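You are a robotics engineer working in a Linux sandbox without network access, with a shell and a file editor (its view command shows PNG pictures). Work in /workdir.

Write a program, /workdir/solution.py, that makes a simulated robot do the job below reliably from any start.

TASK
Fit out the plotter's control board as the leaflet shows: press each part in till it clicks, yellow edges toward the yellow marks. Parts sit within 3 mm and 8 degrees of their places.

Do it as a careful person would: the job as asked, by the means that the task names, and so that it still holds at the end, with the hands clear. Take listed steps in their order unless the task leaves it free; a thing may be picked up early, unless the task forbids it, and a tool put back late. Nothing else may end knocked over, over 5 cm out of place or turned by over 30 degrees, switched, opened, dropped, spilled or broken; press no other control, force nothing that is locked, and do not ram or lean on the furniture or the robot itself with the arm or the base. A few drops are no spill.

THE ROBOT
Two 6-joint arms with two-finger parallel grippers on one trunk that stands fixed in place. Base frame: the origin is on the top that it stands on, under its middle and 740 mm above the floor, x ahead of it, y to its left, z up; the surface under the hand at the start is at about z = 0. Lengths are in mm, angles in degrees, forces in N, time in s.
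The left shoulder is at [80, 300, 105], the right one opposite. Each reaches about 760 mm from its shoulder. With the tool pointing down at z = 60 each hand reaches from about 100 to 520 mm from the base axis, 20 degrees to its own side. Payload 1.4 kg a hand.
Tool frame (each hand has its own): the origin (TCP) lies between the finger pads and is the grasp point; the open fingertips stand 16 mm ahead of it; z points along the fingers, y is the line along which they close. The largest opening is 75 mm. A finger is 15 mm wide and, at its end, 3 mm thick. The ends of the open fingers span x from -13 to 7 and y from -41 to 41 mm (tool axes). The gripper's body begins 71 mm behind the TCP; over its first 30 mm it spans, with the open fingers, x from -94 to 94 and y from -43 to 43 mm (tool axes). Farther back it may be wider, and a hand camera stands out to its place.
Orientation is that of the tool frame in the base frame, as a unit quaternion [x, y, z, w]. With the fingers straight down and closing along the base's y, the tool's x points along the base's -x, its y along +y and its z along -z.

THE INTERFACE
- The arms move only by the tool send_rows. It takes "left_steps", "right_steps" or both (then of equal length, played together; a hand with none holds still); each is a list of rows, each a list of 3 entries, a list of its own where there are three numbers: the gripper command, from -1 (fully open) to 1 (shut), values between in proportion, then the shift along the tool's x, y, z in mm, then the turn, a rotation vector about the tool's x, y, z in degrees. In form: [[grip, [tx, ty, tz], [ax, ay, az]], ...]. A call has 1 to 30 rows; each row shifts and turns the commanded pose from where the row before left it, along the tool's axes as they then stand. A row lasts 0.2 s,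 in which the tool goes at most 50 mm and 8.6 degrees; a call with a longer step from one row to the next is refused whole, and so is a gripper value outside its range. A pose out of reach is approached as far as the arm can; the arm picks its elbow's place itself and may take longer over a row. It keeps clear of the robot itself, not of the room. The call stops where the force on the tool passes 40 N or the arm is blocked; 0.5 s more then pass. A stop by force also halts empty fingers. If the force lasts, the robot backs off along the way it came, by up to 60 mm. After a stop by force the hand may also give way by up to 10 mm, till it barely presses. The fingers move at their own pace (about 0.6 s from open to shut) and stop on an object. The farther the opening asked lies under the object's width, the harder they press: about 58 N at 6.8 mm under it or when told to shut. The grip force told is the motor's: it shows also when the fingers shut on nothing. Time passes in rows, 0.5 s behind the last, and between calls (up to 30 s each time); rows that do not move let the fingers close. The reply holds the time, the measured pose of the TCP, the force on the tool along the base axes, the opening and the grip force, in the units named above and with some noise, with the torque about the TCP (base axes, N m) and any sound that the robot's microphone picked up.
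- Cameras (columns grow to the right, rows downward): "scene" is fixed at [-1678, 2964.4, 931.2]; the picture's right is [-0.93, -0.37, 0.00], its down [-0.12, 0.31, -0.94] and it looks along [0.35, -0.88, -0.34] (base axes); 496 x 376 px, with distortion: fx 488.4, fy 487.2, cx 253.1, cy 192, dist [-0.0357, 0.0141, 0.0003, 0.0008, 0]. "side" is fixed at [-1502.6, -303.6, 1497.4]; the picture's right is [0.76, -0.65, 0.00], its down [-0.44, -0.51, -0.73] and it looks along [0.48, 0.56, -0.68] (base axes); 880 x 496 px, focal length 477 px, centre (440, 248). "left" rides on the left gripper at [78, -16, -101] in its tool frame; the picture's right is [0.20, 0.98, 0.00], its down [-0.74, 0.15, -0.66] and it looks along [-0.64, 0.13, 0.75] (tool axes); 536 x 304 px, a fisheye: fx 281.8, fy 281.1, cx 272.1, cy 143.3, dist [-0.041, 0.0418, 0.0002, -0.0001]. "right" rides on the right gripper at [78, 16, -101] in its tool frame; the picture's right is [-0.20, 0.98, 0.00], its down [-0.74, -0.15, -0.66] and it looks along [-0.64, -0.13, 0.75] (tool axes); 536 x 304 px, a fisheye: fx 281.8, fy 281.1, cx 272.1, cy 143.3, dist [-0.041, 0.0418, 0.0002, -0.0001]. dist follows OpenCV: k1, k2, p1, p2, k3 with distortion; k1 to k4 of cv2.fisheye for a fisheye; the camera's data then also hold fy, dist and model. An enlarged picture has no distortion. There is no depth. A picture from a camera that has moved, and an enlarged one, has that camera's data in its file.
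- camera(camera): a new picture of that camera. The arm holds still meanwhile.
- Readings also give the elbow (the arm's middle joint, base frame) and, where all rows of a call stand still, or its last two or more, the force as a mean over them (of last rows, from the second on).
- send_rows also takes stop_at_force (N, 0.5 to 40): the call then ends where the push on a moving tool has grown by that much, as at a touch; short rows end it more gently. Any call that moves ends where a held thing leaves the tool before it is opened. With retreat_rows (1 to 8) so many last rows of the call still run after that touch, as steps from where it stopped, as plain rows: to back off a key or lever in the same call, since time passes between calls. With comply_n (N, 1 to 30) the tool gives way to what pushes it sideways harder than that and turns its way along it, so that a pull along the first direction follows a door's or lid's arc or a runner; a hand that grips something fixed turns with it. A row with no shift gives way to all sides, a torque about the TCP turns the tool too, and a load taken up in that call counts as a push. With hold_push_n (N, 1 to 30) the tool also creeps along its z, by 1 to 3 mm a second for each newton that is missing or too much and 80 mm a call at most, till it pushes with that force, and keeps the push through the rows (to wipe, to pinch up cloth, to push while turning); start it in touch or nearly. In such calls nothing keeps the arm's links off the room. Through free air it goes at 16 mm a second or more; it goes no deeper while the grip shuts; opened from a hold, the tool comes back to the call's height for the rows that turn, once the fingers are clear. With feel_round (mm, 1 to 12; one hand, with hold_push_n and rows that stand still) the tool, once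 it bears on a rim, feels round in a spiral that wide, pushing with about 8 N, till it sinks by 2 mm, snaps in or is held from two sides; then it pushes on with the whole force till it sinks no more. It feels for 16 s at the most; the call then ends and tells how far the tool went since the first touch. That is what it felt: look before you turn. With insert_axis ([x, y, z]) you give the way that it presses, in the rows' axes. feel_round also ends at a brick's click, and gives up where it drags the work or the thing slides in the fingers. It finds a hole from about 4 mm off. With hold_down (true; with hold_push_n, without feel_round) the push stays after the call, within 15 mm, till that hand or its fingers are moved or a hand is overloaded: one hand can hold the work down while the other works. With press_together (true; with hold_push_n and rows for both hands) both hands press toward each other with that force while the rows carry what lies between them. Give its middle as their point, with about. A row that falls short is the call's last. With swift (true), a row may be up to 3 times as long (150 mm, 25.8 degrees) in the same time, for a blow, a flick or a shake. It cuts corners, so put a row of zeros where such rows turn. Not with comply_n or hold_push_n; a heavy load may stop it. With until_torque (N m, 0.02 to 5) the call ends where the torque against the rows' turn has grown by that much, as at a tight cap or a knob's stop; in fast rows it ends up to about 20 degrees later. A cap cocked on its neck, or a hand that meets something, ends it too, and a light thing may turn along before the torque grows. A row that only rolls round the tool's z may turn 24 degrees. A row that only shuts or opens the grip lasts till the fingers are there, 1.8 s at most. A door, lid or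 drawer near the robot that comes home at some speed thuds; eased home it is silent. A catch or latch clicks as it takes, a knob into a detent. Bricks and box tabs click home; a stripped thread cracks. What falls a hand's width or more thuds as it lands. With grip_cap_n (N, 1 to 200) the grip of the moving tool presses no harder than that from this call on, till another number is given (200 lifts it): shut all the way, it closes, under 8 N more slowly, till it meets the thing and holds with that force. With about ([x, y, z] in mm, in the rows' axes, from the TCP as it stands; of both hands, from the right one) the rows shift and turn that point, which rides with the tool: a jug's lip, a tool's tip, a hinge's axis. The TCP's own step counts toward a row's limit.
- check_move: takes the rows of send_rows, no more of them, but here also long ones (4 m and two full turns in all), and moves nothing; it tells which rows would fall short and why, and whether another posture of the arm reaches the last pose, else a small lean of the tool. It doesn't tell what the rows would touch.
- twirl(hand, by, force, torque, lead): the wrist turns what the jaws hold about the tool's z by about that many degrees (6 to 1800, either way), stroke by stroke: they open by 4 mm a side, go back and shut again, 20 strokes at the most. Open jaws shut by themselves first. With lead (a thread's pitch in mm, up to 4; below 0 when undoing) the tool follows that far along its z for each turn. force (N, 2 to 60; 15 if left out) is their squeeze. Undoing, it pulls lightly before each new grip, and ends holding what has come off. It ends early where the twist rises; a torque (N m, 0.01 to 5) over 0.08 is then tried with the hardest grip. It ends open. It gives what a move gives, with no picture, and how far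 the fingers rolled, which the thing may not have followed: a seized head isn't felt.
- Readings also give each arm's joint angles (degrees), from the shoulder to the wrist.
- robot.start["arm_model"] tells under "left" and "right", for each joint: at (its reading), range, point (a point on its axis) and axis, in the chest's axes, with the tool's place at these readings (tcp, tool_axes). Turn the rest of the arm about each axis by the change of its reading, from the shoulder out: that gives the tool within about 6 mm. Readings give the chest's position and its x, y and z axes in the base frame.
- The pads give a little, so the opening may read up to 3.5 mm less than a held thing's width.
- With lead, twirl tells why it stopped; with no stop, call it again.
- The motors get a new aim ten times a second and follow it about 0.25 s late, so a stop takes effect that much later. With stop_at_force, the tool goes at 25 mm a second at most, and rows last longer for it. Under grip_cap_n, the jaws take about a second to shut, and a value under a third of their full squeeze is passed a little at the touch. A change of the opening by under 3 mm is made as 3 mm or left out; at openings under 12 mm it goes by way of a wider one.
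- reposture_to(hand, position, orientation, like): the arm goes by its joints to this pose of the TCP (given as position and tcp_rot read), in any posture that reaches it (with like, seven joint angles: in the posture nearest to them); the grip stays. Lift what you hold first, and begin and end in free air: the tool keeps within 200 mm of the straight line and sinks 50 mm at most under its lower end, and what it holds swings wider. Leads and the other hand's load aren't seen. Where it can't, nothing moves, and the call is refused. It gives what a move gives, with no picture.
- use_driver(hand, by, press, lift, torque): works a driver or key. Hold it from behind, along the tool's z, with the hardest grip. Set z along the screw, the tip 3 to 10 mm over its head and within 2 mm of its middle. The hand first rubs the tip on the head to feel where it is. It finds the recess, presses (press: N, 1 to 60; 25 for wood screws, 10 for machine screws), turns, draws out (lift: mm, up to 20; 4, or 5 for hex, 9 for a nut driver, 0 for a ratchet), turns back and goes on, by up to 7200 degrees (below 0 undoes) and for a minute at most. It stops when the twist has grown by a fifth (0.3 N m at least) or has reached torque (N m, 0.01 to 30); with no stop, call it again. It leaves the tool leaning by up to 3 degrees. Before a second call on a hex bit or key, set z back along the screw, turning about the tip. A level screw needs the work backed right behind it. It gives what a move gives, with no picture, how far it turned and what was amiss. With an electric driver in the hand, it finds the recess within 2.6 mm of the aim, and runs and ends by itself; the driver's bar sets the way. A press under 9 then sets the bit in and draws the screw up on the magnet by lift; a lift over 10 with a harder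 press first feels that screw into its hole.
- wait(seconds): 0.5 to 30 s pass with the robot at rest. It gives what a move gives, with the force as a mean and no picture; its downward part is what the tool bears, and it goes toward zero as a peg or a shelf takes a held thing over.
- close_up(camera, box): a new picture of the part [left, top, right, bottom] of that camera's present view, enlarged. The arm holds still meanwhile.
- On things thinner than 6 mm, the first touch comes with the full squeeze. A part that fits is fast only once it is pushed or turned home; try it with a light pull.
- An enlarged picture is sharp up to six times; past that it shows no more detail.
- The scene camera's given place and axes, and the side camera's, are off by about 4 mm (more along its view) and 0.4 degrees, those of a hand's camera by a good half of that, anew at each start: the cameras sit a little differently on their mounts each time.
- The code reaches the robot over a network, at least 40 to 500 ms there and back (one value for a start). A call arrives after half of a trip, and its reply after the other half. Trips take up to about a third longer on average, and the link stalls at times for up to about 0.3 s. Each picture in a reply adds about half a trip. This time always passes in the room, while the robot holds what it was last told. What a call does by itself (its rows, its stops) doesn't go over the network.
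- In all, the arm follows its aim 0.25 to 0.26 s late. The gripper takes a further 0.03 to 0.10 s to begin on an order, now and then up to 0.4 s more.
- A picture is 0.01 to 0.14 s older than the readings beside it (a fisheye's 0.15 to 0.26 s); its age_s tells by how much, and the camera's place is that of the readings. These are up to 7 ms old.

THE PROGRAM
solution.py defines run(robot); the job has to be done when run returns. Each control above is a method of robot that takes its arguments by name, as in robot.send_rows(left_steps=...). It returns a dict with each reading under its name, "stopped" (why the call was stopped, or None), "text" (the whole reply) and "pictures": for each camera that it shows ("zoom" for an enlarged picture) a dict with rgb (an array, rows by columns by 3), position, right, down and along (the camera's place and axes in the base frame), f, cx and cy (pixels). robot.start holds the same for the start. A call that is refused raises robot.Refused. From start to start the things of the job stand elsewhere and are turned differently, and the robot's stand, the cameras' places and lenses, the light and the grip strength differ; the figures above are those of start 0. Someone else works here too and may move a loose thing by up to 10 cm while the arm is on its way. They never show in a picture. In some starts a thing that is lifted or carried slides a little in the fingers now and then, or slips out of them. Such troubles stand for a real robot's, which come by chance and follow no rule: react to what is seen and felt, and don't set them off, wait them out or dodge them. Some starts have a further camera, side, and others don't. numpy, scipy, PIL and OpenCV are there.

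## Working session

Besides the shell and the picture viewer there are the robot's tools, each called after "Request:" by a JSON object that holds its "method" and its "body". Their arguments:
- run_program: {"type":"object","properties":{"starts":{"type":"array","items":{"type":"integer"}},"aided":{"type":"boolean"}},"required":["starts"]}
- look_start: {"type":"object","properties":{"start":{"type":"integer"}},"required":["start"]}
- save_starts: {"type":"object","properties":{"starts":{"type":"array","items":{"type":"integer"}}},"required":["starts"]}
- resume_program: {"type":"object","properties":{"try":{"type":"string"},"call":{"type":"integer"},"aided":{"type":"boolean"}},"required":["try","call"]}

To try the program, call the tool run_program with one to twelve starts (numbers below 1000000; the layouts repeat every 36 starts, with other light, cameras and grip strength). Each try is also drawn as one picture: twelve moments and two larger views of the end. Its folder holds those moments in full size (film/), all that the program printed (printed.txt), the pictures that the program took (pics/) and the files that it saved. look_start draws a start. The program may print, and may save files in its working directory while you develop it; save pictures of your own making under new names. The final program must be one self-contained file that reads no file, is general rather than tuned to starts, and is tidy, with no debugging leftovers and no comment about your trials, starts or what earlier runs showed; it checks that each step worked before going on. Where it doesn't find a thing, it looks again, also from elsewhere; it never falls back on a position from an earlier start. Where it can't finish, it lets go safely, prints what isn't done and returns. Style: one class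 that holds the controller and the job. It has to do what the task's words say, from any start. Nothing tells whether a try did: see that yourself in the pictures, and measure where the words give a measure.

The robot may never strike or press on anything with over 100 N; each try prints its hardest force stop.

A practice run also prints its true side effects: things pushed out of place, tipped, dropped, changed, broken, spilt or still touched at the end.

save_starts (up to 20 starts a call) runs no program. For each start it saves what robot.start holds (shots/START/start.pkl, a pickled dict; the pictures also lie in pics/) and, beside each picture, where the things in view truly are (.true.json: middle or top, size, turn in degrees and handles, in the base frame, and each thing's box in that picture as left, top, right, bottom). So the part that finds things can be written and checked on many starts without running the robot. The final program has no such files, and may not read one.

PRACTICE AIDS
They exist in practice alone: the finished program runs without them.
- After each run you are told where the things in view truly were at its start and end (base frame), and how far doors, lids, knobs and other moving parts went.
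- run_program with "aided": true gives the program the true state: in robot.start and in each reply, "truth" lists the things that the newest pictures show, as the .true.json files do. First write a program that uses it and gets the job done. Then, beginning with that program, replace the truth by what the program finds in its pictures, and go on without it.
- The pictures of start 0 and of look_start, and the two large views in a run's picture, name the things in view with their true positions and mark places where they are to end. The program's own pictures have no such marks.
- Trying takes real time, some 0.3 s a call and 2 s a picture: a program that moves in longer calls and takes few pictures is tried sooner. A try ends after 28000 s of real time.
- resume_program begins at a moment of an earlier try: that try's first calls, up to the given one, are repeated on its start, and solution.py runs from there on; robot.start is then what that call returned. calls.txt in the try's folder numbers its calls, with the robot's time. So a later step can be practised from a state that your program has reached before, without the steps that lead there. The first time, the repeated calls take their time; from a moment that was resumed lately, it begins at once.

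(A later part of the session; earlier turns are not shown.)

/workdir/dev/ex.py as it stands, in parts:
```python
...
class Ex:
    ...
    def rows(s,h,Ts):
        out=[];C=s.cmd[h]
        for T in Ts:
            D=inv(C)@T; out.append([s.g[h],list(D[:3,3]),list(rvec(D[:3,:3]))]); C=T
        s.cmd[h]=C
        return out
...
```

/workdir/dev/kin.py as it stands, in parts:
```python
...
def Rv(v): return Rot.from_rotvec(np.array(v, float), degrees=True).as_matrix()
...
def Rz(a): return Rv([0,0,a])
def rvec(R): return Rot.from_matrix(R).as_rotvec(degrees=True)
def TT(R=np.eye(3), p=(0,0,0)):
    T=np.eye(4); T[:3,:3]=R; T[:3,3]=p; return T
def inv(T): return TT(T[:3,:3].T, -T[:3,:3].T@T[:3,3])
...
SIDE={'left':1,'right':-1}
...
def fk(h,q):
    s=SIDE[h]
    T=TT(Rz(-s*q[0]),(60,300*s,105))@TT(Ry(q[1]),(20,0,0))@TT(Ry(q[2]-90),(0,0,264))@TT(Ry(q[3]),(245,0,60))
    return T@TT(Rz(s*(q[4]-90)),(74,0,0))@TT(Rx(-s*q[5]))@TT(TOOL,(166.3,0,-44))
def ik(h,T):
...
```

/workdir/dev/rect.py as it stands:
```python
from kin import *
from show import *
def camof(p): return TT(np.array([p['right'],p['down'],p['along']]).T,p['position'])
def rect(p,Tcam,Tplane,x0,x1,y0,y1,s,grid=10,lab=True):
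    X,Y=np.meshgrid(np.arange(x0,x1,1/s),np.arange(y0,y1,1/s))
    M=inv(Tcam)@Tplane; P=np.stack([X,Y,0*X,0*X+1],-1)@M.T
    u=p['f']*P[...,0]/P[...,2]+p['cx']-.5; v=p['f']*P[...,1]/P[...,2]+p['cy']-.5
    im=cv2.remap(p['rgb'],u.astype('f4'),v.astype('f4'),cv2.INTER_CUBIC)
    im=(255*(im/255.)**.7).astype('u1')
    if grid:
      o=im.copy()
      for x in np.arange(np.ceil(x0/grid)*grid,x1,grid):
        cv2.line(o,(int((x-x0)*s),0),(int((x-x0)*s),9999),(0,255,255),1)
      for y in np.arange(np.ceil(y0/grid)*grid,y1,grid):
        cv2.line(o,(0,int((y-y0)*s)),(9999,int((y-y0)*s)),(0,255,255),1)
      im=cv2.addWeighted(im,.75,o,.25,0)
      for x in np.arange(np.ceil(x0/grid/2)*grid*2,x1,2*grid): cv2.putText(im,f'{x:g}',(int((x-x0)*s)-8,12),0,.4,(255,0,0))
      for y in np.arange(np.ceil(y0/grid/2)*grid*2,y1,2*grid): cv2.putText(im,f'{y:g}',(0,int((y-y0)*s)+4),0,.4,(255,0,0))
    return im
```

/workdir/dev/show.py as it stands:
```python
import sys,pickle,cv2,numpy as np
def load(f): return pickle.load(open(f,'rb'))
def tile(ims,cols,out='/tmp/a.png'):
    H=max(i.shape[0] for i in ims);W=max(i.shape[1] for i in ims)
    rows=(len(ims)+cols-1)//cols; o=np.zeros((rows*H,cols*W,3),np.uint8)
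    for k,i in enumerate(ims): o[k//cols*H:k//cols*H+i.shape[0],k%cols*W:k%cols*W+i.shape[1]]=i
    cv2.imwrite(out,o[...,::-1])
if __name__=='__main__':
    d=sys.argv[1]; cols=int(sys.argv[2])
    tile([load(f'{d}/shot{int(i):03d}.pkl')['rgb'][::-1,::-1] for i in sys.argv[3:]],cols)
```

View /tmp/a.png

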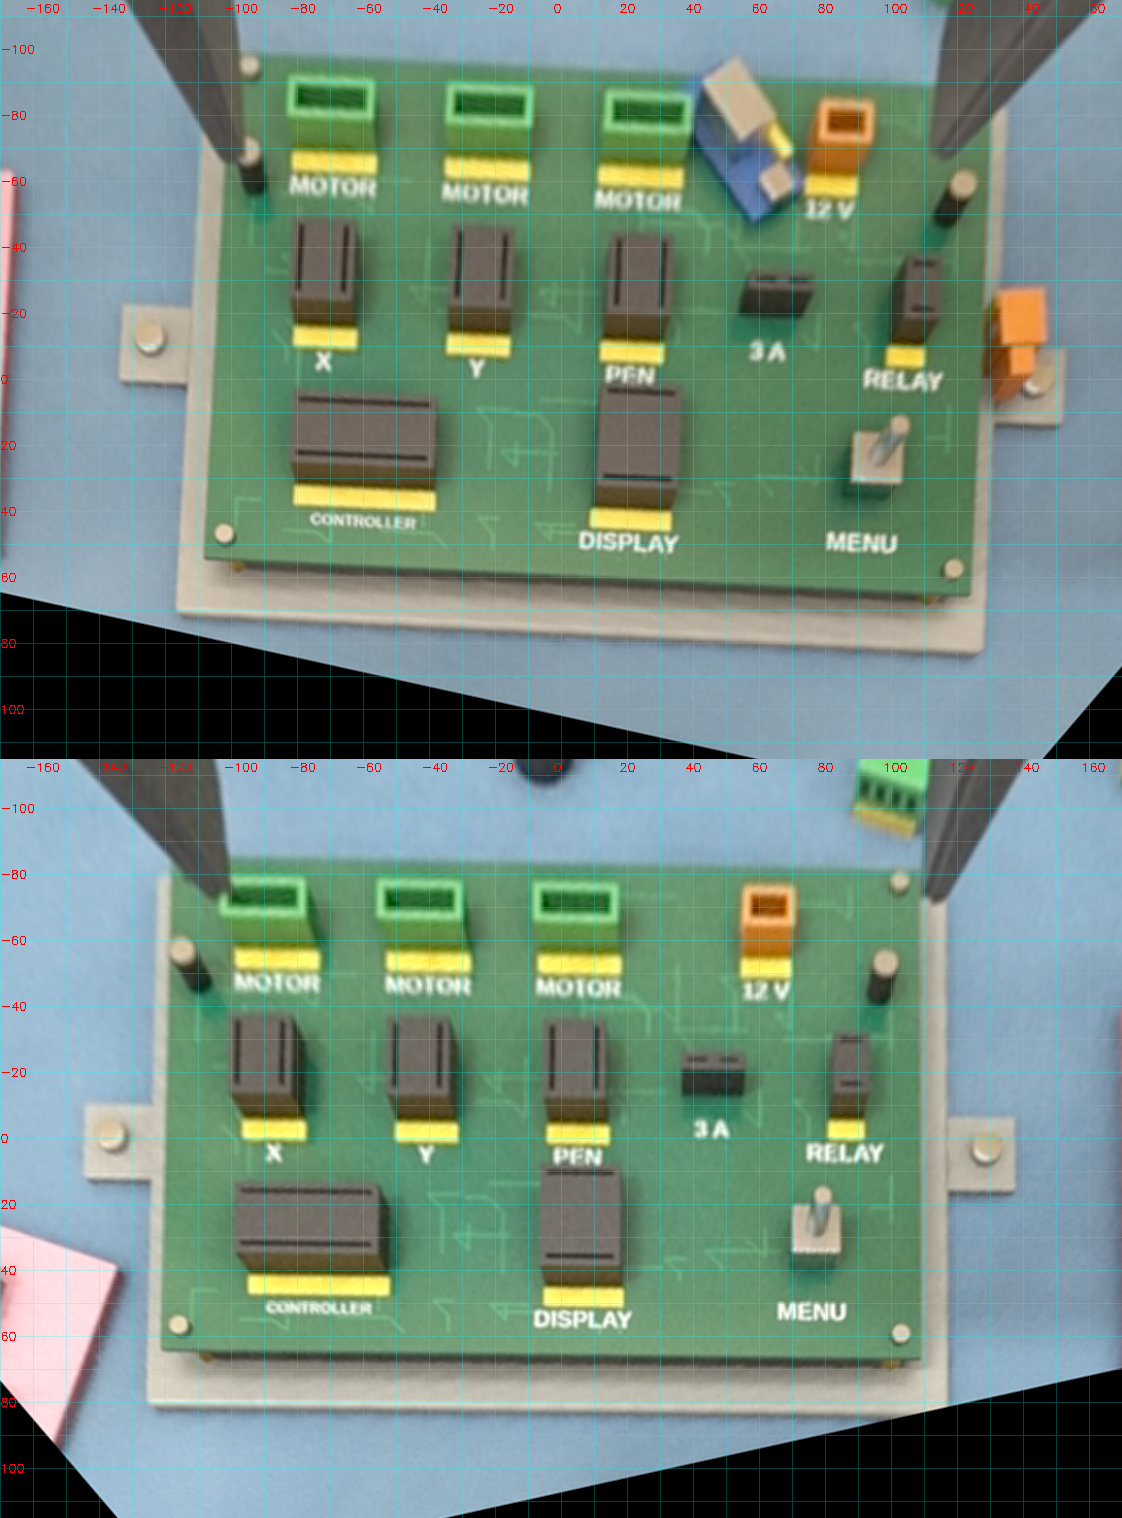

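```bash
cd /workdir/dev; cat > vis0.py <<'EOF'
import cv2, numpy as np
from kin import *
cv2.setNumThreads(1)
def box(mat,x,y,z,bevel=0.,round=False):
    sp=lambda v:(-v/2,v/2) if np.isscalar(v) else v
    return (mat,sp(x),sp(y),sp(z),bevel,round)
class Shape:
    def __init__(s,boxes,step=1.0,counts=None):
        s.mat=np.array([b[0] for b in boxes]); e=np.array([b[1:4] for b in boxes],float)
        s.lo,s.hi=e[...,0],e[...,1]; s.bevel=np.array([b[4] for b in boxes],float); s.round=np.array([b[5] for b in boxes])
        s.counts=[]; rows=[]; I=np.eye(3); cnt=iter(counts or [])
        def count(L):
            n=next(cnt) if counts else int(L/step+.5); s.counts.append(n); return n
        for k in range(len(boxes)):
            if s.mat[k]=='pins': continue
            r=s.bevel[k]; c=(s.lo[k]+s.hi[k])/2; h=(s.hi[k]-s.lo[k])/2-r; flat=h.min()+r<.03
            if s.round[k]:
                ax=int(s.round[k])-1; u,v=I[(ax+1)%3],I[(ax+2)%3]; R=h[(ax+1)%3]; n=count(6.28*R)
                for a in np.arange(n)*2*np.pi/max(n,1):
                    rad=np.cos(a)*u+np.sin(a)*v
                    for sg in (1,) if flat else (1,-1):
                        rows.append((c+R*rad+sg*h[ax]*I[ax],np.cross(I[ax],rad),sg*I[ax],rad,r,k,1 if flat else 0))
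                n=count(2*h[ax])
                for a in (np.arange(n)+.5)/max(n,1)*2-1:
                    for sg in (1,-1): rows.append((c+a*h[ax]*I[ax],sg*I[ax],u,v,R+r,k,2))
                continue
            for ax in range(3):
                b,d=(ax+1)%3,(ax+2)%3; n=count(max(2*h[ax]-.6,0))
                for sb in (1,-1):
                    for sd in (1,-1):
                        if flat and (sb if h[b]<h[d] else sd)<0: continue
                        for a in (np.arange(n)+.5)/max(n,1)*2-1:
                            rows.append((c+a*(h[ax]-.3)*I[ax]+sb*h[b]*I[b]+sd*h[d]*I[d],I[ax],sb*I[b],sd*I[d],r,k,int(flat)))
        s.p,s.t,s.n1,s.n2,s.r,s.k,s.kind=[np.array(c) for c in zip(*rows)]
        s.centre=(s.lo.min(0)+s.hi.max(0))/2; s.radius=np.linalg.norm(s.hi.max(0)-s.centre)
    def cast(s,eye,D,skip=None):
        D=np.where(np.abs(D)<1e-6,1e-6,D).astype('f4'); W=1/D
        a=(s.lo-eye).astype('f4'); b=(s.hi-eye).astype('f4')
        ns=[];fs=[]
        for i in range(3):
            u=W[:,i,None]*a[:,i]; v=W[:,i,None]*b[:,i]; ns.append(np.minimum(u,v)); fs.append(np.maximum(u,v))
        for k in np.nonzero(s.round)[0]:
            i,j=s.round[k]%3,(s.round[k]+1)%3; c=(a[k]+b[k])/2; R=(b[k,i]-a[k,i])/2
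            A=D[:,i]**2+D[:,j]**2; B=(D[:,i]*c[i]+D[:,j]*c[j])/A; d=R*R/A-((D[:,i]*c[j]-D[:,j]*c[i])/A)**2
            w=np.sqrt(np.abs(d))*np.sign(d); ns[i][:,k]=ns[j][:,k]=B-w; fs[i][:,k]=fs[j][:,k]=B+w
        near=np.maximum(np.maximum(ns[0],ns[1]),ns[2]); far=np.minimum(np.minimum(fs[0],fs[1]),fs[2])
        t=np.where((near<=far)&(near>0),near,np.inf); n=np.arange(len(D))
        if skip is not None: t[n,skip]=np.inf
        k=t.argmin(1); d=t[n,k]
        face=np.argmax([x[n,k] for x in ns],0)
        return d,np.where(np.isfinite(d),k,-1),face
    def points(s,eye,i=slice(None)):
        p,t,n1,n2,kind=s.p[i],s.t[i],s.n1[i],s.n2[i],s.kind[i]
        v=eye-p; v/=np.linalg.norm(v,axis=1,keepdims=True)
        a=(n1*v).sum(1); b=(n2*v).sum(1)
        m=np.cross(t,v); ln=np.linalg.norm(m,axis=1); m/=ln[:,None]+1e-9
        m*=np.where(kind==2,1,np.sign((m*(n1+n2)).sum(1)))[:,None]
        crease=(a>0)&(b>0)&(kind==0)
        ok=((a>0)|(b>0)|(kind>0))&(ln>.15)
        return p+s.r[i,None]*np.where(crease[:,None],(n1+n2)*.7071,m),m,crease,ok
    def outline(s,T,pic,side=.35):
        eye=inv(T)[:3,3]; P,m,crease,ok=s.points(eye)
        C=P@T[:3,:3].T+T[:3,3]; uv=pic.project(C)
        i=np.nonzero(ok&(C[:,2]>20)&(uv.min(1)>3)&(uv.max(1)<532))[0]; P,m,crease=P[i],m[i],crease[i]
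        D=P-eye; L=np.linalg.norm(D,axis=1); D/=L[:,None]
        vis=s.cast(eye,D,s.k[i])[0]>L-.25
        i,P,m,crease,L=i[vis],P[vis],m[vis],crease[vis],L[vis]
        o=(side+.42*s.r[i]*(s.kind[i]!=2))[:,None]*m
        _,k1,f1=s.cast(eye,P-eye-side*m); _,k2,f2=s.cast(eye,P-eye+o)
        names=np.append(s.mat,'none'); m1,m2=names[k1],names[k2]
        keep=((m1!=m2)|(f1!=f2))&(m1!='pins')&(m2!='pins')
        return i[keep],P[keep],m[keep],m1[keep],m2[keep]
class Pic:
    def __init__(s,p):
        s.rgb=p['rgb']; s.f=p['f']; s.c=np.array([p['cx'],p['cy']])-.5
        s.T=TT(Rot.from_matrix(np.array([p['right'],p['down'],p['along']]).T).as_matrix(),p['position']); s.levels={}
    def project(s,C): return s.f*C[...,:2]/np.maximum(C[...,2:3],1)+s.c
    def level(s,b):
        if b not in s.levels:
            x=np.sqrt(s.rgb.astype('f4')+6)@np.array([[.4,.5,.1],[.7,-.7,0],[.35,.35,-.7]],'f4').T*np.float32([1,2,2])
            s.levels[b]=cv2.GaussianBlur(x,(0,0),b)
        return s.levels[b]
def look(im,uv): return cv2.remap(im,uv[...,0].astype('f4'),uv[...,1].astype('f4'),cv2.INTER_LINEAR,borderMode=cv2.BORDER_REPLICATE)
def measure(shape,T,pic,reach):
    i,P,m,m1,m2=shape.outline(T,pic)
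    if len(i)<8: return None
    C=P@T[:3,:3].T+T[:3,3]; uv=pic.project(C)
    tg=pic.project(C+.1*shape.t[i]@T[:3,:3].T)-uv; tg/=np.linalg.norm(tg,axis=1,keepdims=True)+1e-9
    n=np.c_[-tg[:,1],tg[:,0]]; n*=np.sign(((pic.project(C+.1*m@T[:3,:3].T)-uv)*n).sum(1))[:,None]
    st=max(.7,reach/8); s=np.arange(-14,15)*st; im=pic.level(1. if st<1.5 else 2.)
    g=uv[:,None]+s[None,:,None]*n[:,None]
    w=2*st+1
    a,b,c=look(im,g-w*tg[:,None]),look(im,g),look(im,g+w*tg[:,None])
    pr=(a+b+c)/3; G=np.linalg.norm(pr[:,2:]-pr[:,:-2],axis=2)/(2*st)**.5; s=s[1:-1]
    mid=G[:,1:-1]; peak=(mid>=G[:,:-2])&(mid>G[:,2:])
    off=s[1:-1]+st*np.clip((G[:,2:]-G[:,:-2])/(2*(2*mid-G[:,2:]-G[:,:-2])+1e-6),-.5,.5)
    S=peak*mid**2/(mid**2+.35**2)
    j=(S*np.exp(-.5*(off/reach)**2)).argmax(1); r=np.arange(len(i))
    return dict(i=i,P=P,C=C,uv=uv,n=n,d=off[r,j],w=S[r,j]*np.where(m1==m2,.4,1),m1=m1,m2=m2)
def jac(M,pic,c0):
    C,n=M['C'],M['n']; z=C[:,2]
    g=pic.f*np.c_[n/z[:,None],-(n*C[:,:2]).sum(1)/z**2]
    return np.c_[g,np.cross(C-c0,g)*np.pi/180],g
def nudge(T,x,c0):
    R=Rv(x[3:]); return TT(R,c0-R@c0+x[:3])@T
def refine(shape,T,pic,reaches=(24,16,10,6,4,3,2,2),damp=(.05,.05)):
    for reach in reaches:
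        M=measure(shape,T,pic,reach)
        if M is None: return T,0,None
        c0=M['C'].mean(0); J,_=jac(M,pic,c0); x=np.zeros(6)
        for _ in range(5):
            w=M['w']/(1+((M['d']-J@x)/(.4*reach))**2)**2/reach**2
            x=np.linalg.solve((J.T*w)@J+np.diag(np.repeat(damp,3)),(J.T*w)@M['d'])
        T=nudge(T,x,c0)
    return T,float(np.mean(np.minimum(1,M['w']*np.where(M['m1']==M['m2'],2.5,1))*np.exp(-.5*((M['d']-J@x)/1.5)**2))),M
def draw(shape,T,pic,scale=1):
    im=cv2.resize(pic.rgb,None,fx=scale,fy=scale,interpolation=cv2.INTER_CUBIC)
    i,P,*_=shape.outline(T,pic); uv=(pic.project(P@T[:3,:3].T+T[:3,3])+.5)*scale-.5
    for u in uv: cv2.circle(im,tuple((u*16).astype(int)),16,(255,0,255),-1,cv2.LINE_AA,4)
    return np.ascontiguousarray(im[::-1,::-1])
def bundle(make,params,free,views,step,iters=(6,4,3,2,2),prior=.3,verbose=True):
    params=dict(params)
    for reach in iters:
        sh=Shape(make(params),step); alts=[Shape(make(dict(params,**{k:params[k]+.002})),step,sh.counts) for k in free]
        H=np.eye(len(free))*prior; g=np.zeros(len(free)); res=[]
        for v in views:
            v['T'],v['q'],_=refine(sh,v['T'],v['pic'],(reach,reach)); M=measure(sh,v['T'],v['pic'],reach)
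            if M is None: continue
            J,gr=jac(M,v['pic'],M['C'].mean(0)); eye=inv(v['T'])[:3,3]; gm=gr@v['T'][:3,:3]
            K=np.array([((a.points(eye,M['i'])[0]-M['P'])*gm).sum(1)/.002 for a in alts]).T
            w=M['w']/(1+(M['d']/(.5*reach))**2)**2
            A=np.linalg.inv((J.T*w)@J+1e-3*np.eye(6)); B=(K.T*w)@J
            H+=(K.T*w)@K-B@A@B.T; g+=(K.T*w)@M['d']-B@A@((J.T*w)@M['d'])
        x=np.linalg.solve(H,g)
        for k,d in zip(free,x): params[k]+=float(np.clip(d*1.3,-1,1))
    if verbose: sd=np.sqrt(np.diag(np.linalg.inv(H))); print(' '.join(f'{k}={params[k]:.2f}'+('?' if s>.15 else '') for k,s in zip(free,sd))); print('q',np.array([v['q'] for v in views]))
    return params
EOF
cat > fitboard.py <<'EOF'
from vis0 import *
from rect import rect, load, tile
import pickle,glob
def sp(c,w): return (c-w/2,c+w/2)
P0=dict(W=230,D=150,mx0=-80,mx1=-34,mx2=12,my=55,mw=26,md=12,mh=9,miw=21,mid=7.5,mmy=45.5,mmw=26,mk=6,
 px=68,py=55,pw=14,pd=12,piw=9,pid=7.5,pmy=45,pmw=15,ph=9,
 sx0=-80,sx1=-34,sx2=12,sy=10,sw=19.5,sd=24,sh=10,ss=6.35,sl=20,sg=1.6,smy=-6,smw=19.5,
 cx=-67,cy=-38,cw=43,cd=22,cs=7.62,cl=39,cmy=-53,cmw=43,ch=10,
 dx=12,dy=-38,dw=24,dd=30,ds=12,dl=20,dmy=-56,dmw=24,dh=10,
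 fx=53,fy=10,fw=19,fd=6,fh=8,fs=4.7,fl=6,fg=1.5,
 rx=92,ry=9,rw=11,rd=18,rh=9,rs=6,rl=6,rg=1.5,rmy=-5,rmw=11,
 kx=82,ky=-38,kw=14,kh=7,kr=6,kt=20)
def make(p):
    p=type('P',(),p); B=[box('pcb',p.W,p.D,(-1.6,0))]
    def sock(mat,x,y,w,d,h,slots,my=None,mw=None):
        B.append(box(mat,sp(x,w),sp(y,d),(0,h)))
        for a,b,c,e in slots: B.append(box('hole',sp(x+a,c),sp(y+b,e),(h,h+.01)))
        if my: B.append(box('yellow',sp(x,mw),sp(my,p.mk),(0,.01)))
    for x in (p.mx0,p.mx1,p.mx2): sock('green',x,p.my,p.mw,p.md,p.mh,[(0,0,p.miw,p.mid)],p.mmy,p.mmw)
    sock('orange',p.px,p.py,p.pw,p.pd,p.ph,[(0,0,p.piw,p.pid)],p.pmy,p.pmw)
    for x in (p.sx0,p.sx1,p.sx2): sock('black',x,p.sy,p.sw,p.sd,p.sh,[(s*p.ss,0,p.sg,p.sl) for s in (1,-1)],p.smy,p.smw)
    sock('black',p.cx,p.cy,p.cw,p.cd,p.ch,[(0,s*p.cs,p.cl,p.sg) for s in (1,-1)],p.cmy,p.cmw)
    sock('black',p.dx,p.dy,p.dw,p.dd,p.dh,[(0,s*p.ds,p.dl,p.sg) for s in (1,-1)],p.dmy,p.dmw)
    sock('black',p.fx,p.fy,p.fw,p.fd,p.fh,[(s*p.fs,0,p.fl,p.fg) for s in (1,-1)])
    sock('black',p.rx,p.ry,p.rw,p.rd,p.rh,[(0,s*p.rs,p.rl,p.rg) for s in (1,-1)],p.rmy,p.rmw)
    B.append(box('metal',sp(p.kx,p.kw),sp(p.ky,p.kw),(0,p.kh),.4)); B.append(box('metal',sp(p.kx,p.kr),sp(p.ky,p.kr),(p.kh,p.kt),0,3))
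    return B
def init(p,pic,c):
    sh=Shape(make(P0),2); best=(-1,None)
    X,Y=np.meshgrid(np.arange(-115,115.),np.arange(-75,75.)); t=np.zeros(X.shape+(2,),'f4')
    for m,lo,hi in zip(sh.mat,sh.lo,sh.hi):
        if m=='yellow': t[...,0][(X>lo[0])&(X<hi[0])&(Y>lo[1])&(Y<hi[1])]=1
    for a in range(-8,9,2):
        T=TT(Rz(-90+a),(c[0],c[1],10)); im=rect(p,pic.T,T,-160,160,-120,120,1,0).astype('f4')
        y=np.clip((np.minimum(im[...,0],im[...,1])-im[...,2]-30)/30,0,1)*(im[...,1]>.82*im[...,0])*(im[...,0]>.95*im[...,1])
        r=cv2.matchTemplate(y.astype('f4'),t[...,0],cv2.TM_CCORR); j,i=np.unravel_index(r.argmax(),r.shape)
        if r.max()>best[0]: best=(r.max(),T@TT(p=(i-45,j-45,0)))
    return inv(pic.T)@best[1]
if __name__=='__main__':
    views=[]; sh=Shape(make(P0),2)
    for s,c in ((3,(315,30)),(8,(265,30))):
        for i in range(44):
            p=load(f'../runs/011_start{s}/shot{i:03d}.pkl'); pic=Pic(p); T,q,_=refine(sh,init(p,pic,c),pic,(10,10,8,6,6,4,3))
            views.append(dict(pic=pic,T=T,q=q,s=s,i=i,hand=p['hand'],joints=p['q'],read=p['read']))
    free=[k for k in P0 if k!='W']
    P=bundle(make,P0,free,views[::2],2,(8,6,6,4,4,3,3,2))
    sh=Shape(make(P),2)
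    for v in views: v['T'],v['q'],_=refine(sh,v['T'],v['pic'],(12,8,6,4,3,2))
    good=[v for v in views if v['q']>.45]
    P=bundle(make,P,free,good,2,(3,2,2,1.5))
    sh=Shape(make(P),1.5)
    tile([draw(sh,v['T'],v['pic'],1.5) for v in (views[5],views[30])],2)
    for v in views: v['cam']=v.pop('pic').T
    pickle.dump((P,views),open('board.pkl','wb'))
EOF
export OMP_NUM_THREADS=1; time python3 fitboard.py
```

```text
D=153.26 mx0=-81.80 mx1=-35.80 mx2=10.21 my=53.06 mw=24.81 md=11.62 mh=9.71 miw=20.86 mid=7.33 mmy=44.01 mmw=25.35 mk=5.47 px=67.49 py=53.10 pw=15.14 pd=11.67 piw=11.04 pid=7.28 pmy=43.90 pmw=15.60 ph=9.71 sx0=-81.83 sx1=-35.82 sx2=10.19 sy=6.03 sw=18.42 sd=23.83 sh=9.54 ss=6.49 sl=21.00? sg=1.60 smy=-9.26 smw=18.98 cx=-67.50 cy=-42.98 cw=41.86 cd=21.10 cs=7.77 cl=40.00? cmy=-57.02 cmw=42.27 ch=9.49 dx=12.23 dy=-42.31 dw=23.66 dd=29.08 ds=12.74 dl=21.00? dmy=-59.69 dmw=24.19 dh=9.45 fx=51.13 fy=6.10 fw=19.02 fd=5.28 fh=9.48 fs=4.96? fl=6.55? fg=1.35 rx=92.00 ry=6.12 rw=10.56 rd=18.51 rh=9.51 rs=6.54? rl=6.00? rg=0.18? rmy=-6.69 rmw=10.94 kx=81.85 ky=-42.97 kw=14.24 kh=7.88 kr=5.85 kt=19.27
q [0.78 0.8  0.41 0.73 0.88 0.4  0.7  0.82 0.8  0.23 0.81 0.71 0.76 0.86 0.73 0.75 0.8  0.84 0.74 0.77 0.84 0.66 0.74 0.78 0.75 0.71 0.88 0.81 0.76 0.83 0.8
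 0.37 0.8  0.7  0.74 0.85 0.66 0.77 0.77 0.82 0.75 0.77 0.83 0.67]
D=153.21 mx0=-81.83 mx1=-35.81 mx2=10.21 my=53.16 mw=24.84 md=11.49 mh=9.57 miw=20.87 mid=7.33 mmy=44.00 mmw=25.39 mk=5.46 px=67.50 py=53.22 pw=15.18 pd=11.47 piw=11.03 pid=7.31 pmy=43.94 pmw=15.55 ph=9.59 sx0=-81.85 sx1=-35.82 sx2=10.20 sy=6.13 sw=18.43 sd=23.70 sh=9.48 ss=6.49 sl=20.00? sg=1.58 smy=-9.24 smw=18.95 cx=-67.52 cy=-42.95 cw=41.88 cd=21.05 cs=7.78 cl=41.00? cmy=-57.03 cmw=42.30 ch=9.42 dx=12.26 dy=-42.42 dw=23.69 dd=29.29 ds=12.53 dl=20.27? dmy=-59.69 dmw=24.17 dh=9.47 fx=51.14 fy=6.14 fw=19.03 fd=5.27 fh=9.45 fs=4.96? fl=6.55? fg=1.35 rx=92.04 ry=6.15 rw=10.60 rd=18.50 rh=9.47 rs=6.54? rl=6.00? rg=0.18? rmy=-6.68 rmw=11.06 kx=81.87 ky=-42.94 kw=14.26 kh=7.89 kr=5.95 kt=19.22
q [0.77 0.8  0.83 0.73 0.89 0.84 0.78 0.69 0.77 0.82 0.79 0.76 0.81 0.78 0.71 0.71 0.76 0.73 0.86 0.8  0.73 0.84 0.76 0.74 0.79 0.83 0.84 0.83 0.75 0.53 0.78
 0.8  0.83 0.81 0.66 0.68 0.74 0.73 0.79 0.78 0.76 0.53 0.7  0.79 0.88 0.85 0.81 0.74 0.76 0.75 0.82 0.79 0.79 0.67 0.73 0.81 0.79 0.7  0.68 0.73 0.72 0.85
 0.66 0.82 0.78 0.74 0.77 0.78 0.81 0.85 0.76 0.5  0.78 0.75 0.83 0.78 0.66 0.72]
real	1m17.146s
user	1m15.294s
sys	0m1.137s
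```

View /tmp/a.png

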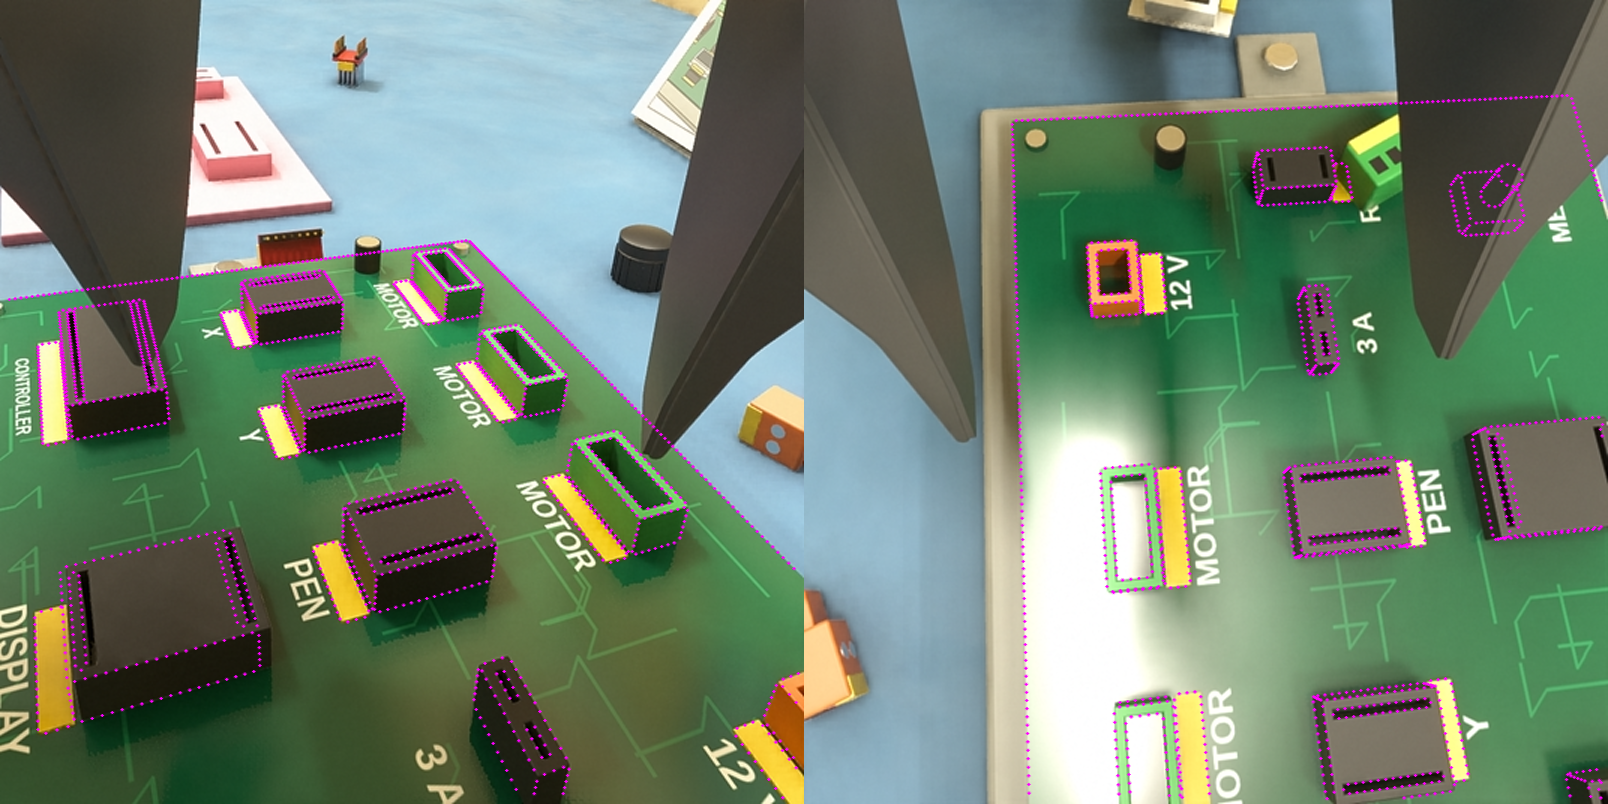

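```bash
cd /workdir/dev; cat > fitboard2.py <<'EOF'
from fitboard import *
P,views=pickle.load(open('board.pkl','rb'))
k=225/230; P={a:b*k for a,b in P.items()}
P.update(dy=-42,dd=31,ds=12.7,dl=20,rg=1.4,rs=6.4,rl=6.4,dmy=-60.5,sl=19.5,cl=38)
sh=Shape(make(P),1.5)
for v in views:
    v['pic']=Pic(load(f"../runs/011_start{v['s']}/shot{v['i']:03d}.pkl")); v['T'][:3,3]*=k
    v['T'],v['q'],_=refine(sh,v['T'],v['pic'],(6,4,3))
good=[v for v in views if v['q']>.6]
P=bundle(make,P,[k for k in P if k!='W'],good,1.,(3,2,2,1.5,1.5))
sh=Shape(make(P),1.5)
for v in views: v['T'],v['q'],_=refine(sh,v['T'],v['pic'],(3,2)); v.pop('pic')
pickle.dump((P,views),open('board2.pkl','wb'))
EOF
export OMP_NUM_THREADS=1; python3 fitboard2.py | head -1
cat > calib.py <<'EOF'
from kin import *
import pickle
from scipy.optimize import least_squares
P,views=pickle.load(open('board2.pkl','rb'))
for s in (3,8):
  for h in SIDE:
    V=[v for v in views if v['s']==s and v['hand']==h and v['q']>.6]
    M=np.mean([inv(v['read'])@v['cam'] for v in V],0); M=TT(Rot.from_matrix(M[:3,:3]).as_matrix(),M[:3,3])
    Q=[ik(h,v['cam']@inv(M)) for v in V]
    def res(x,mode):
        B=TT(Rz(-90+x[2]),(x[0],x[1],10.6)); o=[]
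        for v,q in zip(V,Q):
            dq=x[3:9].copy()
            if mode>0: dq+=x[15:21]*(q-np.mean(Q,0))/100
            C=fk(h,q+dq)@M@TT(Rv(x[12:15]),x[9:12]); E=inv(C@v['T'])@B
            Et=inv(C@inv(M))@B@inv(v['T'])@inv(M)
            o+=[*Et[:3,3],*rvec(Et[:3,:3])*3]
        return np.r_[o,x[3:9]*.1,x[9:12]*.2,x[12:15]*2,x[15:]*.1]
    for mode in (0,1):
        r=least_squares(res,np.r_[315 if s==3 else 265,30,np.zeros(19)],args=(mode,),loss='soft_l1'); e=r.fun[:6*len(V)].reshape(-1,6)/[1,1,1,3,3,3]
        print(s,h,len(V),'B',r.x[:3],'dq',r.x[3:9],'mount',r.x[9:15],'gain',r.x[15:],'rms',e.std(0))
    B=TT(Rz(-90),(315 if s==3 else 265,30,10.6))
    if s==3:
        r=least_squares(res,np.r_[315,30,np.zeros(19)],args=(0,),loss='soft_l1'); x=r.x; B=TT(Rz(-90+x[2]),(x[0],x[1],10.6))
        for v,q in list(zip(V,Q))[:12]: print('   ',q.round(0),ik(h,B@inv(v['T'])@inv(M@TT(Rv(x[12:15]),x[9:12])))-q)
EOF
python3 calib.py
```

```text
D=149.86 mx0=-80.07 mx1=-35.03 mx2=9.99 my=52.02 mw=24.33 md=11.24 mh=9.33 miw=20.41 mid=7.17 mmy=43.04 mmw=24.85 mk=5.34 px=66.04 py=52.08 pw=14.87 pd=11.21 piw=10.80 pid=7.15 pmy=42.98 pmw=15.21 ph=9.36 sx0=-80.08 sx1=-35.05 sx2=9.98 sy=6.01 sw=18.04 sd=23.15 sh=9.26 ss=6.35 sl=19.24 sg=1.56 smy=-9.04 smw=18.55 cx=-66.06 cy=-42.01 cw=40.96 cd=20.57 cs=7.61 cl=37.07 cmy=-55.78 cmw=41.37 ch=9.23 dx=11.99 dy=-41.72 dw=23.20 dd=29.32 ds=12.40 dl=19.27 dmy=-60.60 dmw=23.56 dh=9.23 fx=50.03 fy=6.02 fw=18.61 fd=5.14 fh=9.26 fs=4.60 fl=5.68 fg=1.32 rx=90.05 ry=6.02 rw=10.36 rd=18.07 rh=9.28 rs=6.50 rl=6.53 rg=1.33 rmy=-6.53 rmw=10.81 kx=80.10 ky=-42.00 kw=13.96 kh=7.73 kr=5.83 kt=18.87
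3 left 14 B [322.42  34.22   0.09] dq [-0.    0.16  2.07 -1.34  0.94 -2.29] mount [-0.47  0.11  5.58 -0.26 -0.03 -0.01] gain [0. 0. 0. 0. 0. 0.] rms [0.89 0.86 0.75 0.11 0.14 0.17]
3 left 14 B [321.96  34.62   0.14] dq [-0.    0.02  2.88 -2.01  0.95 -2.25] mount [-0.39  1.98  3.63 -0.24 -0.05 -0.03] gain [-1.82 -1.52 -2.   -0.5  -0.74 -0.06] rms [0.78 0.68 0.6  0.09 0.09 0.14]
    [ 40.  31.  76.  81.  92. -10.] [ 0.    0.31  1.5  -1.16  0.81 -2.08]
    [45. 32. 70. 77. 91. -6.] [ 0.2   0.26  1.74 -0.99  0.99 -2.31]
    [ 51.  30.  75.  82. 108. 112.] [-0.21  0.19  2.08 -1.63  0.83 -2.34]
    [43. 37. 60. 84. 81. 83.] [ 0.11 -0.12  2.5  -1.54  1.05 -2.34]
    [ 42.  19.  86.  79.  99. 111.] [ 0.11  0.11  2.03 -1.51  0.77 -2.38]
    [ 58.  24.  79.  81. 110.  99.] [-0.03  0.25  2.19 -1.41  0.86 -2.14]
    [41. 16. 86. 83. 88. 30.] [ 0.32  0.13  2.03 -1.41  0.98 -2.15]
    [ 44.  26.  78.  72.  76. 104.] [-0.2   0.17  2.   -1.26  1.13 -2.45]
    [ 37.  16.  94.  64.  71. 108.] [ 0.06  0.2   1.94 -1.34  1.08 -2.49]
    [53. 17. 83. 78. 95. 73.] [-0.03  0.15  2.25 -1.32  0.92 -2.17]
    [ 57.  31.  66.  82. 105.  87.] [-0.05 -0.01  2.61 -1.51  0.89 -2.29]
    [ 50.  32.  66.  82.  90. 110.] [-0.16 -0.06  2.54 -1.59  1.03 -2.36]
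3 right 21 B [335.33  36.4    0.21] dq [ 0.    0.8   0.17 -2.77  0.04  4.8 ] mount [ 0.85 -1.56 -1.78 -0.1  -0.24 -0.22] gain [0. 0. 0. 0. 0. 0.] rms [0.83 0.9  0.52 0.1  0.17 0.14]
3 right 21 B [334.59  35.36   0.15] dq [ 0.    0.44  0.98 -3.21  0.06  4.87] mount [ 1.09 -0.75 -2.53 -0.11 -0.23 -0.22] gain [-0.52 -1.69 -1.9  -1.66 -0.77 -0.04] rms [0.76 0.71 0.55 0.08 0.12 0.12]
    [48. 31. 74. 79. 90. -2.] [-0.02  0.88  0.03 -2.91  0.05  4.95]
    [46. 36. 65. 84. 82. 55.] [ 0.17  0.82  0.01 -2.92  0.24  4.9 ]
    [ 65.  40.  53.  81. 109.  74.] [-0.01  0.63  0.65 -2.93 -0.07  4.77]
    [ 52.  22.  88.  74. 105. 102.] [ 0.19  0.82  0.15 -2.81  0.01  4.89]
    [ 55.  29.  65.  82.  88. -24.] [-0.03  0.61  0.56 -2.93  0.18  4.96]
    [56. 35. 57. 83. 98. 55.] [-0.04  0.62  0.53 -2.86 -0.01  4.89]
    [ 63.  20.  91.  60. 107.  61.] [-0.2   0.88  0.33 -2.81 -0.22  4.65]
    [ 44.  30.  67.  83.  90. 114.] [ 0.19  0.62  0.28 -2.77  0.09  4.88]
    [ 32.  22.  92.  58.  72. 114.] [ 0.11  0.89 -0.04 -2.58  0.14  4.84]
    [ 41.  18.  91.  61.  78. -47.] [-0.04  0.72  0.34 -2.89  0.16  4.91]
    [ 64.  40.  52.  78. 102.  53.] [-0.14  0.72  0.54 -2.85 -0.03  4.75]
    [ 40.  24.  76.  80.  70. -90.] [ 0.29  0.62  0.38 -2.93  0.23  5.02]
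8 left 20 B [272.81  27.73   0.31] dq [-0.    0.09  1.96 -1.24  1.79  8.47] mount [ 0.87  0.58 -4.83 -0.18  0.16  0.09] gain [0. 0. 0. 0. 0. 0.] rms [0.94 0.78 0.38 0.13 0.2  0.2 ]
8 left 20 B [272.93  27.75   0.27] dq [-0.    0.09  2.2  -1.49  1.82  8.41] mount [ 0.84  1.46 -5.64 -0.13  0.16  0.09] gain [-1.31 -1.05 -1.35 -1.53 -0.71 -0.12] rms [0.71 0.85 0.4  0.11 0.12 0.13]
8 right 20 B [279.96  33.51   0.42] dq [ 0.    1.53 -0.23 -1.32  0.46 -0.38] mount [-1.32 -0.78 -3.24 -0.2   0.03  0.06] gain [0. 0. 0. 0. 0. 0.] rms [1.17 1.07 0.9  0.18 0.22 0.16]
8 right 20 B [278.38  31.     0.33] dq [-0.    0.82  1.3  -2.15  0.51 -0.28] mount [-1.05  0.9  -4.82 -0.2   0.04  0.06] gain [-0.28 -1.77 -2.61 -2.07 -0.24 -0.08] rms [1.03 0.88 0.87 0.14 0.18 0.13]
```

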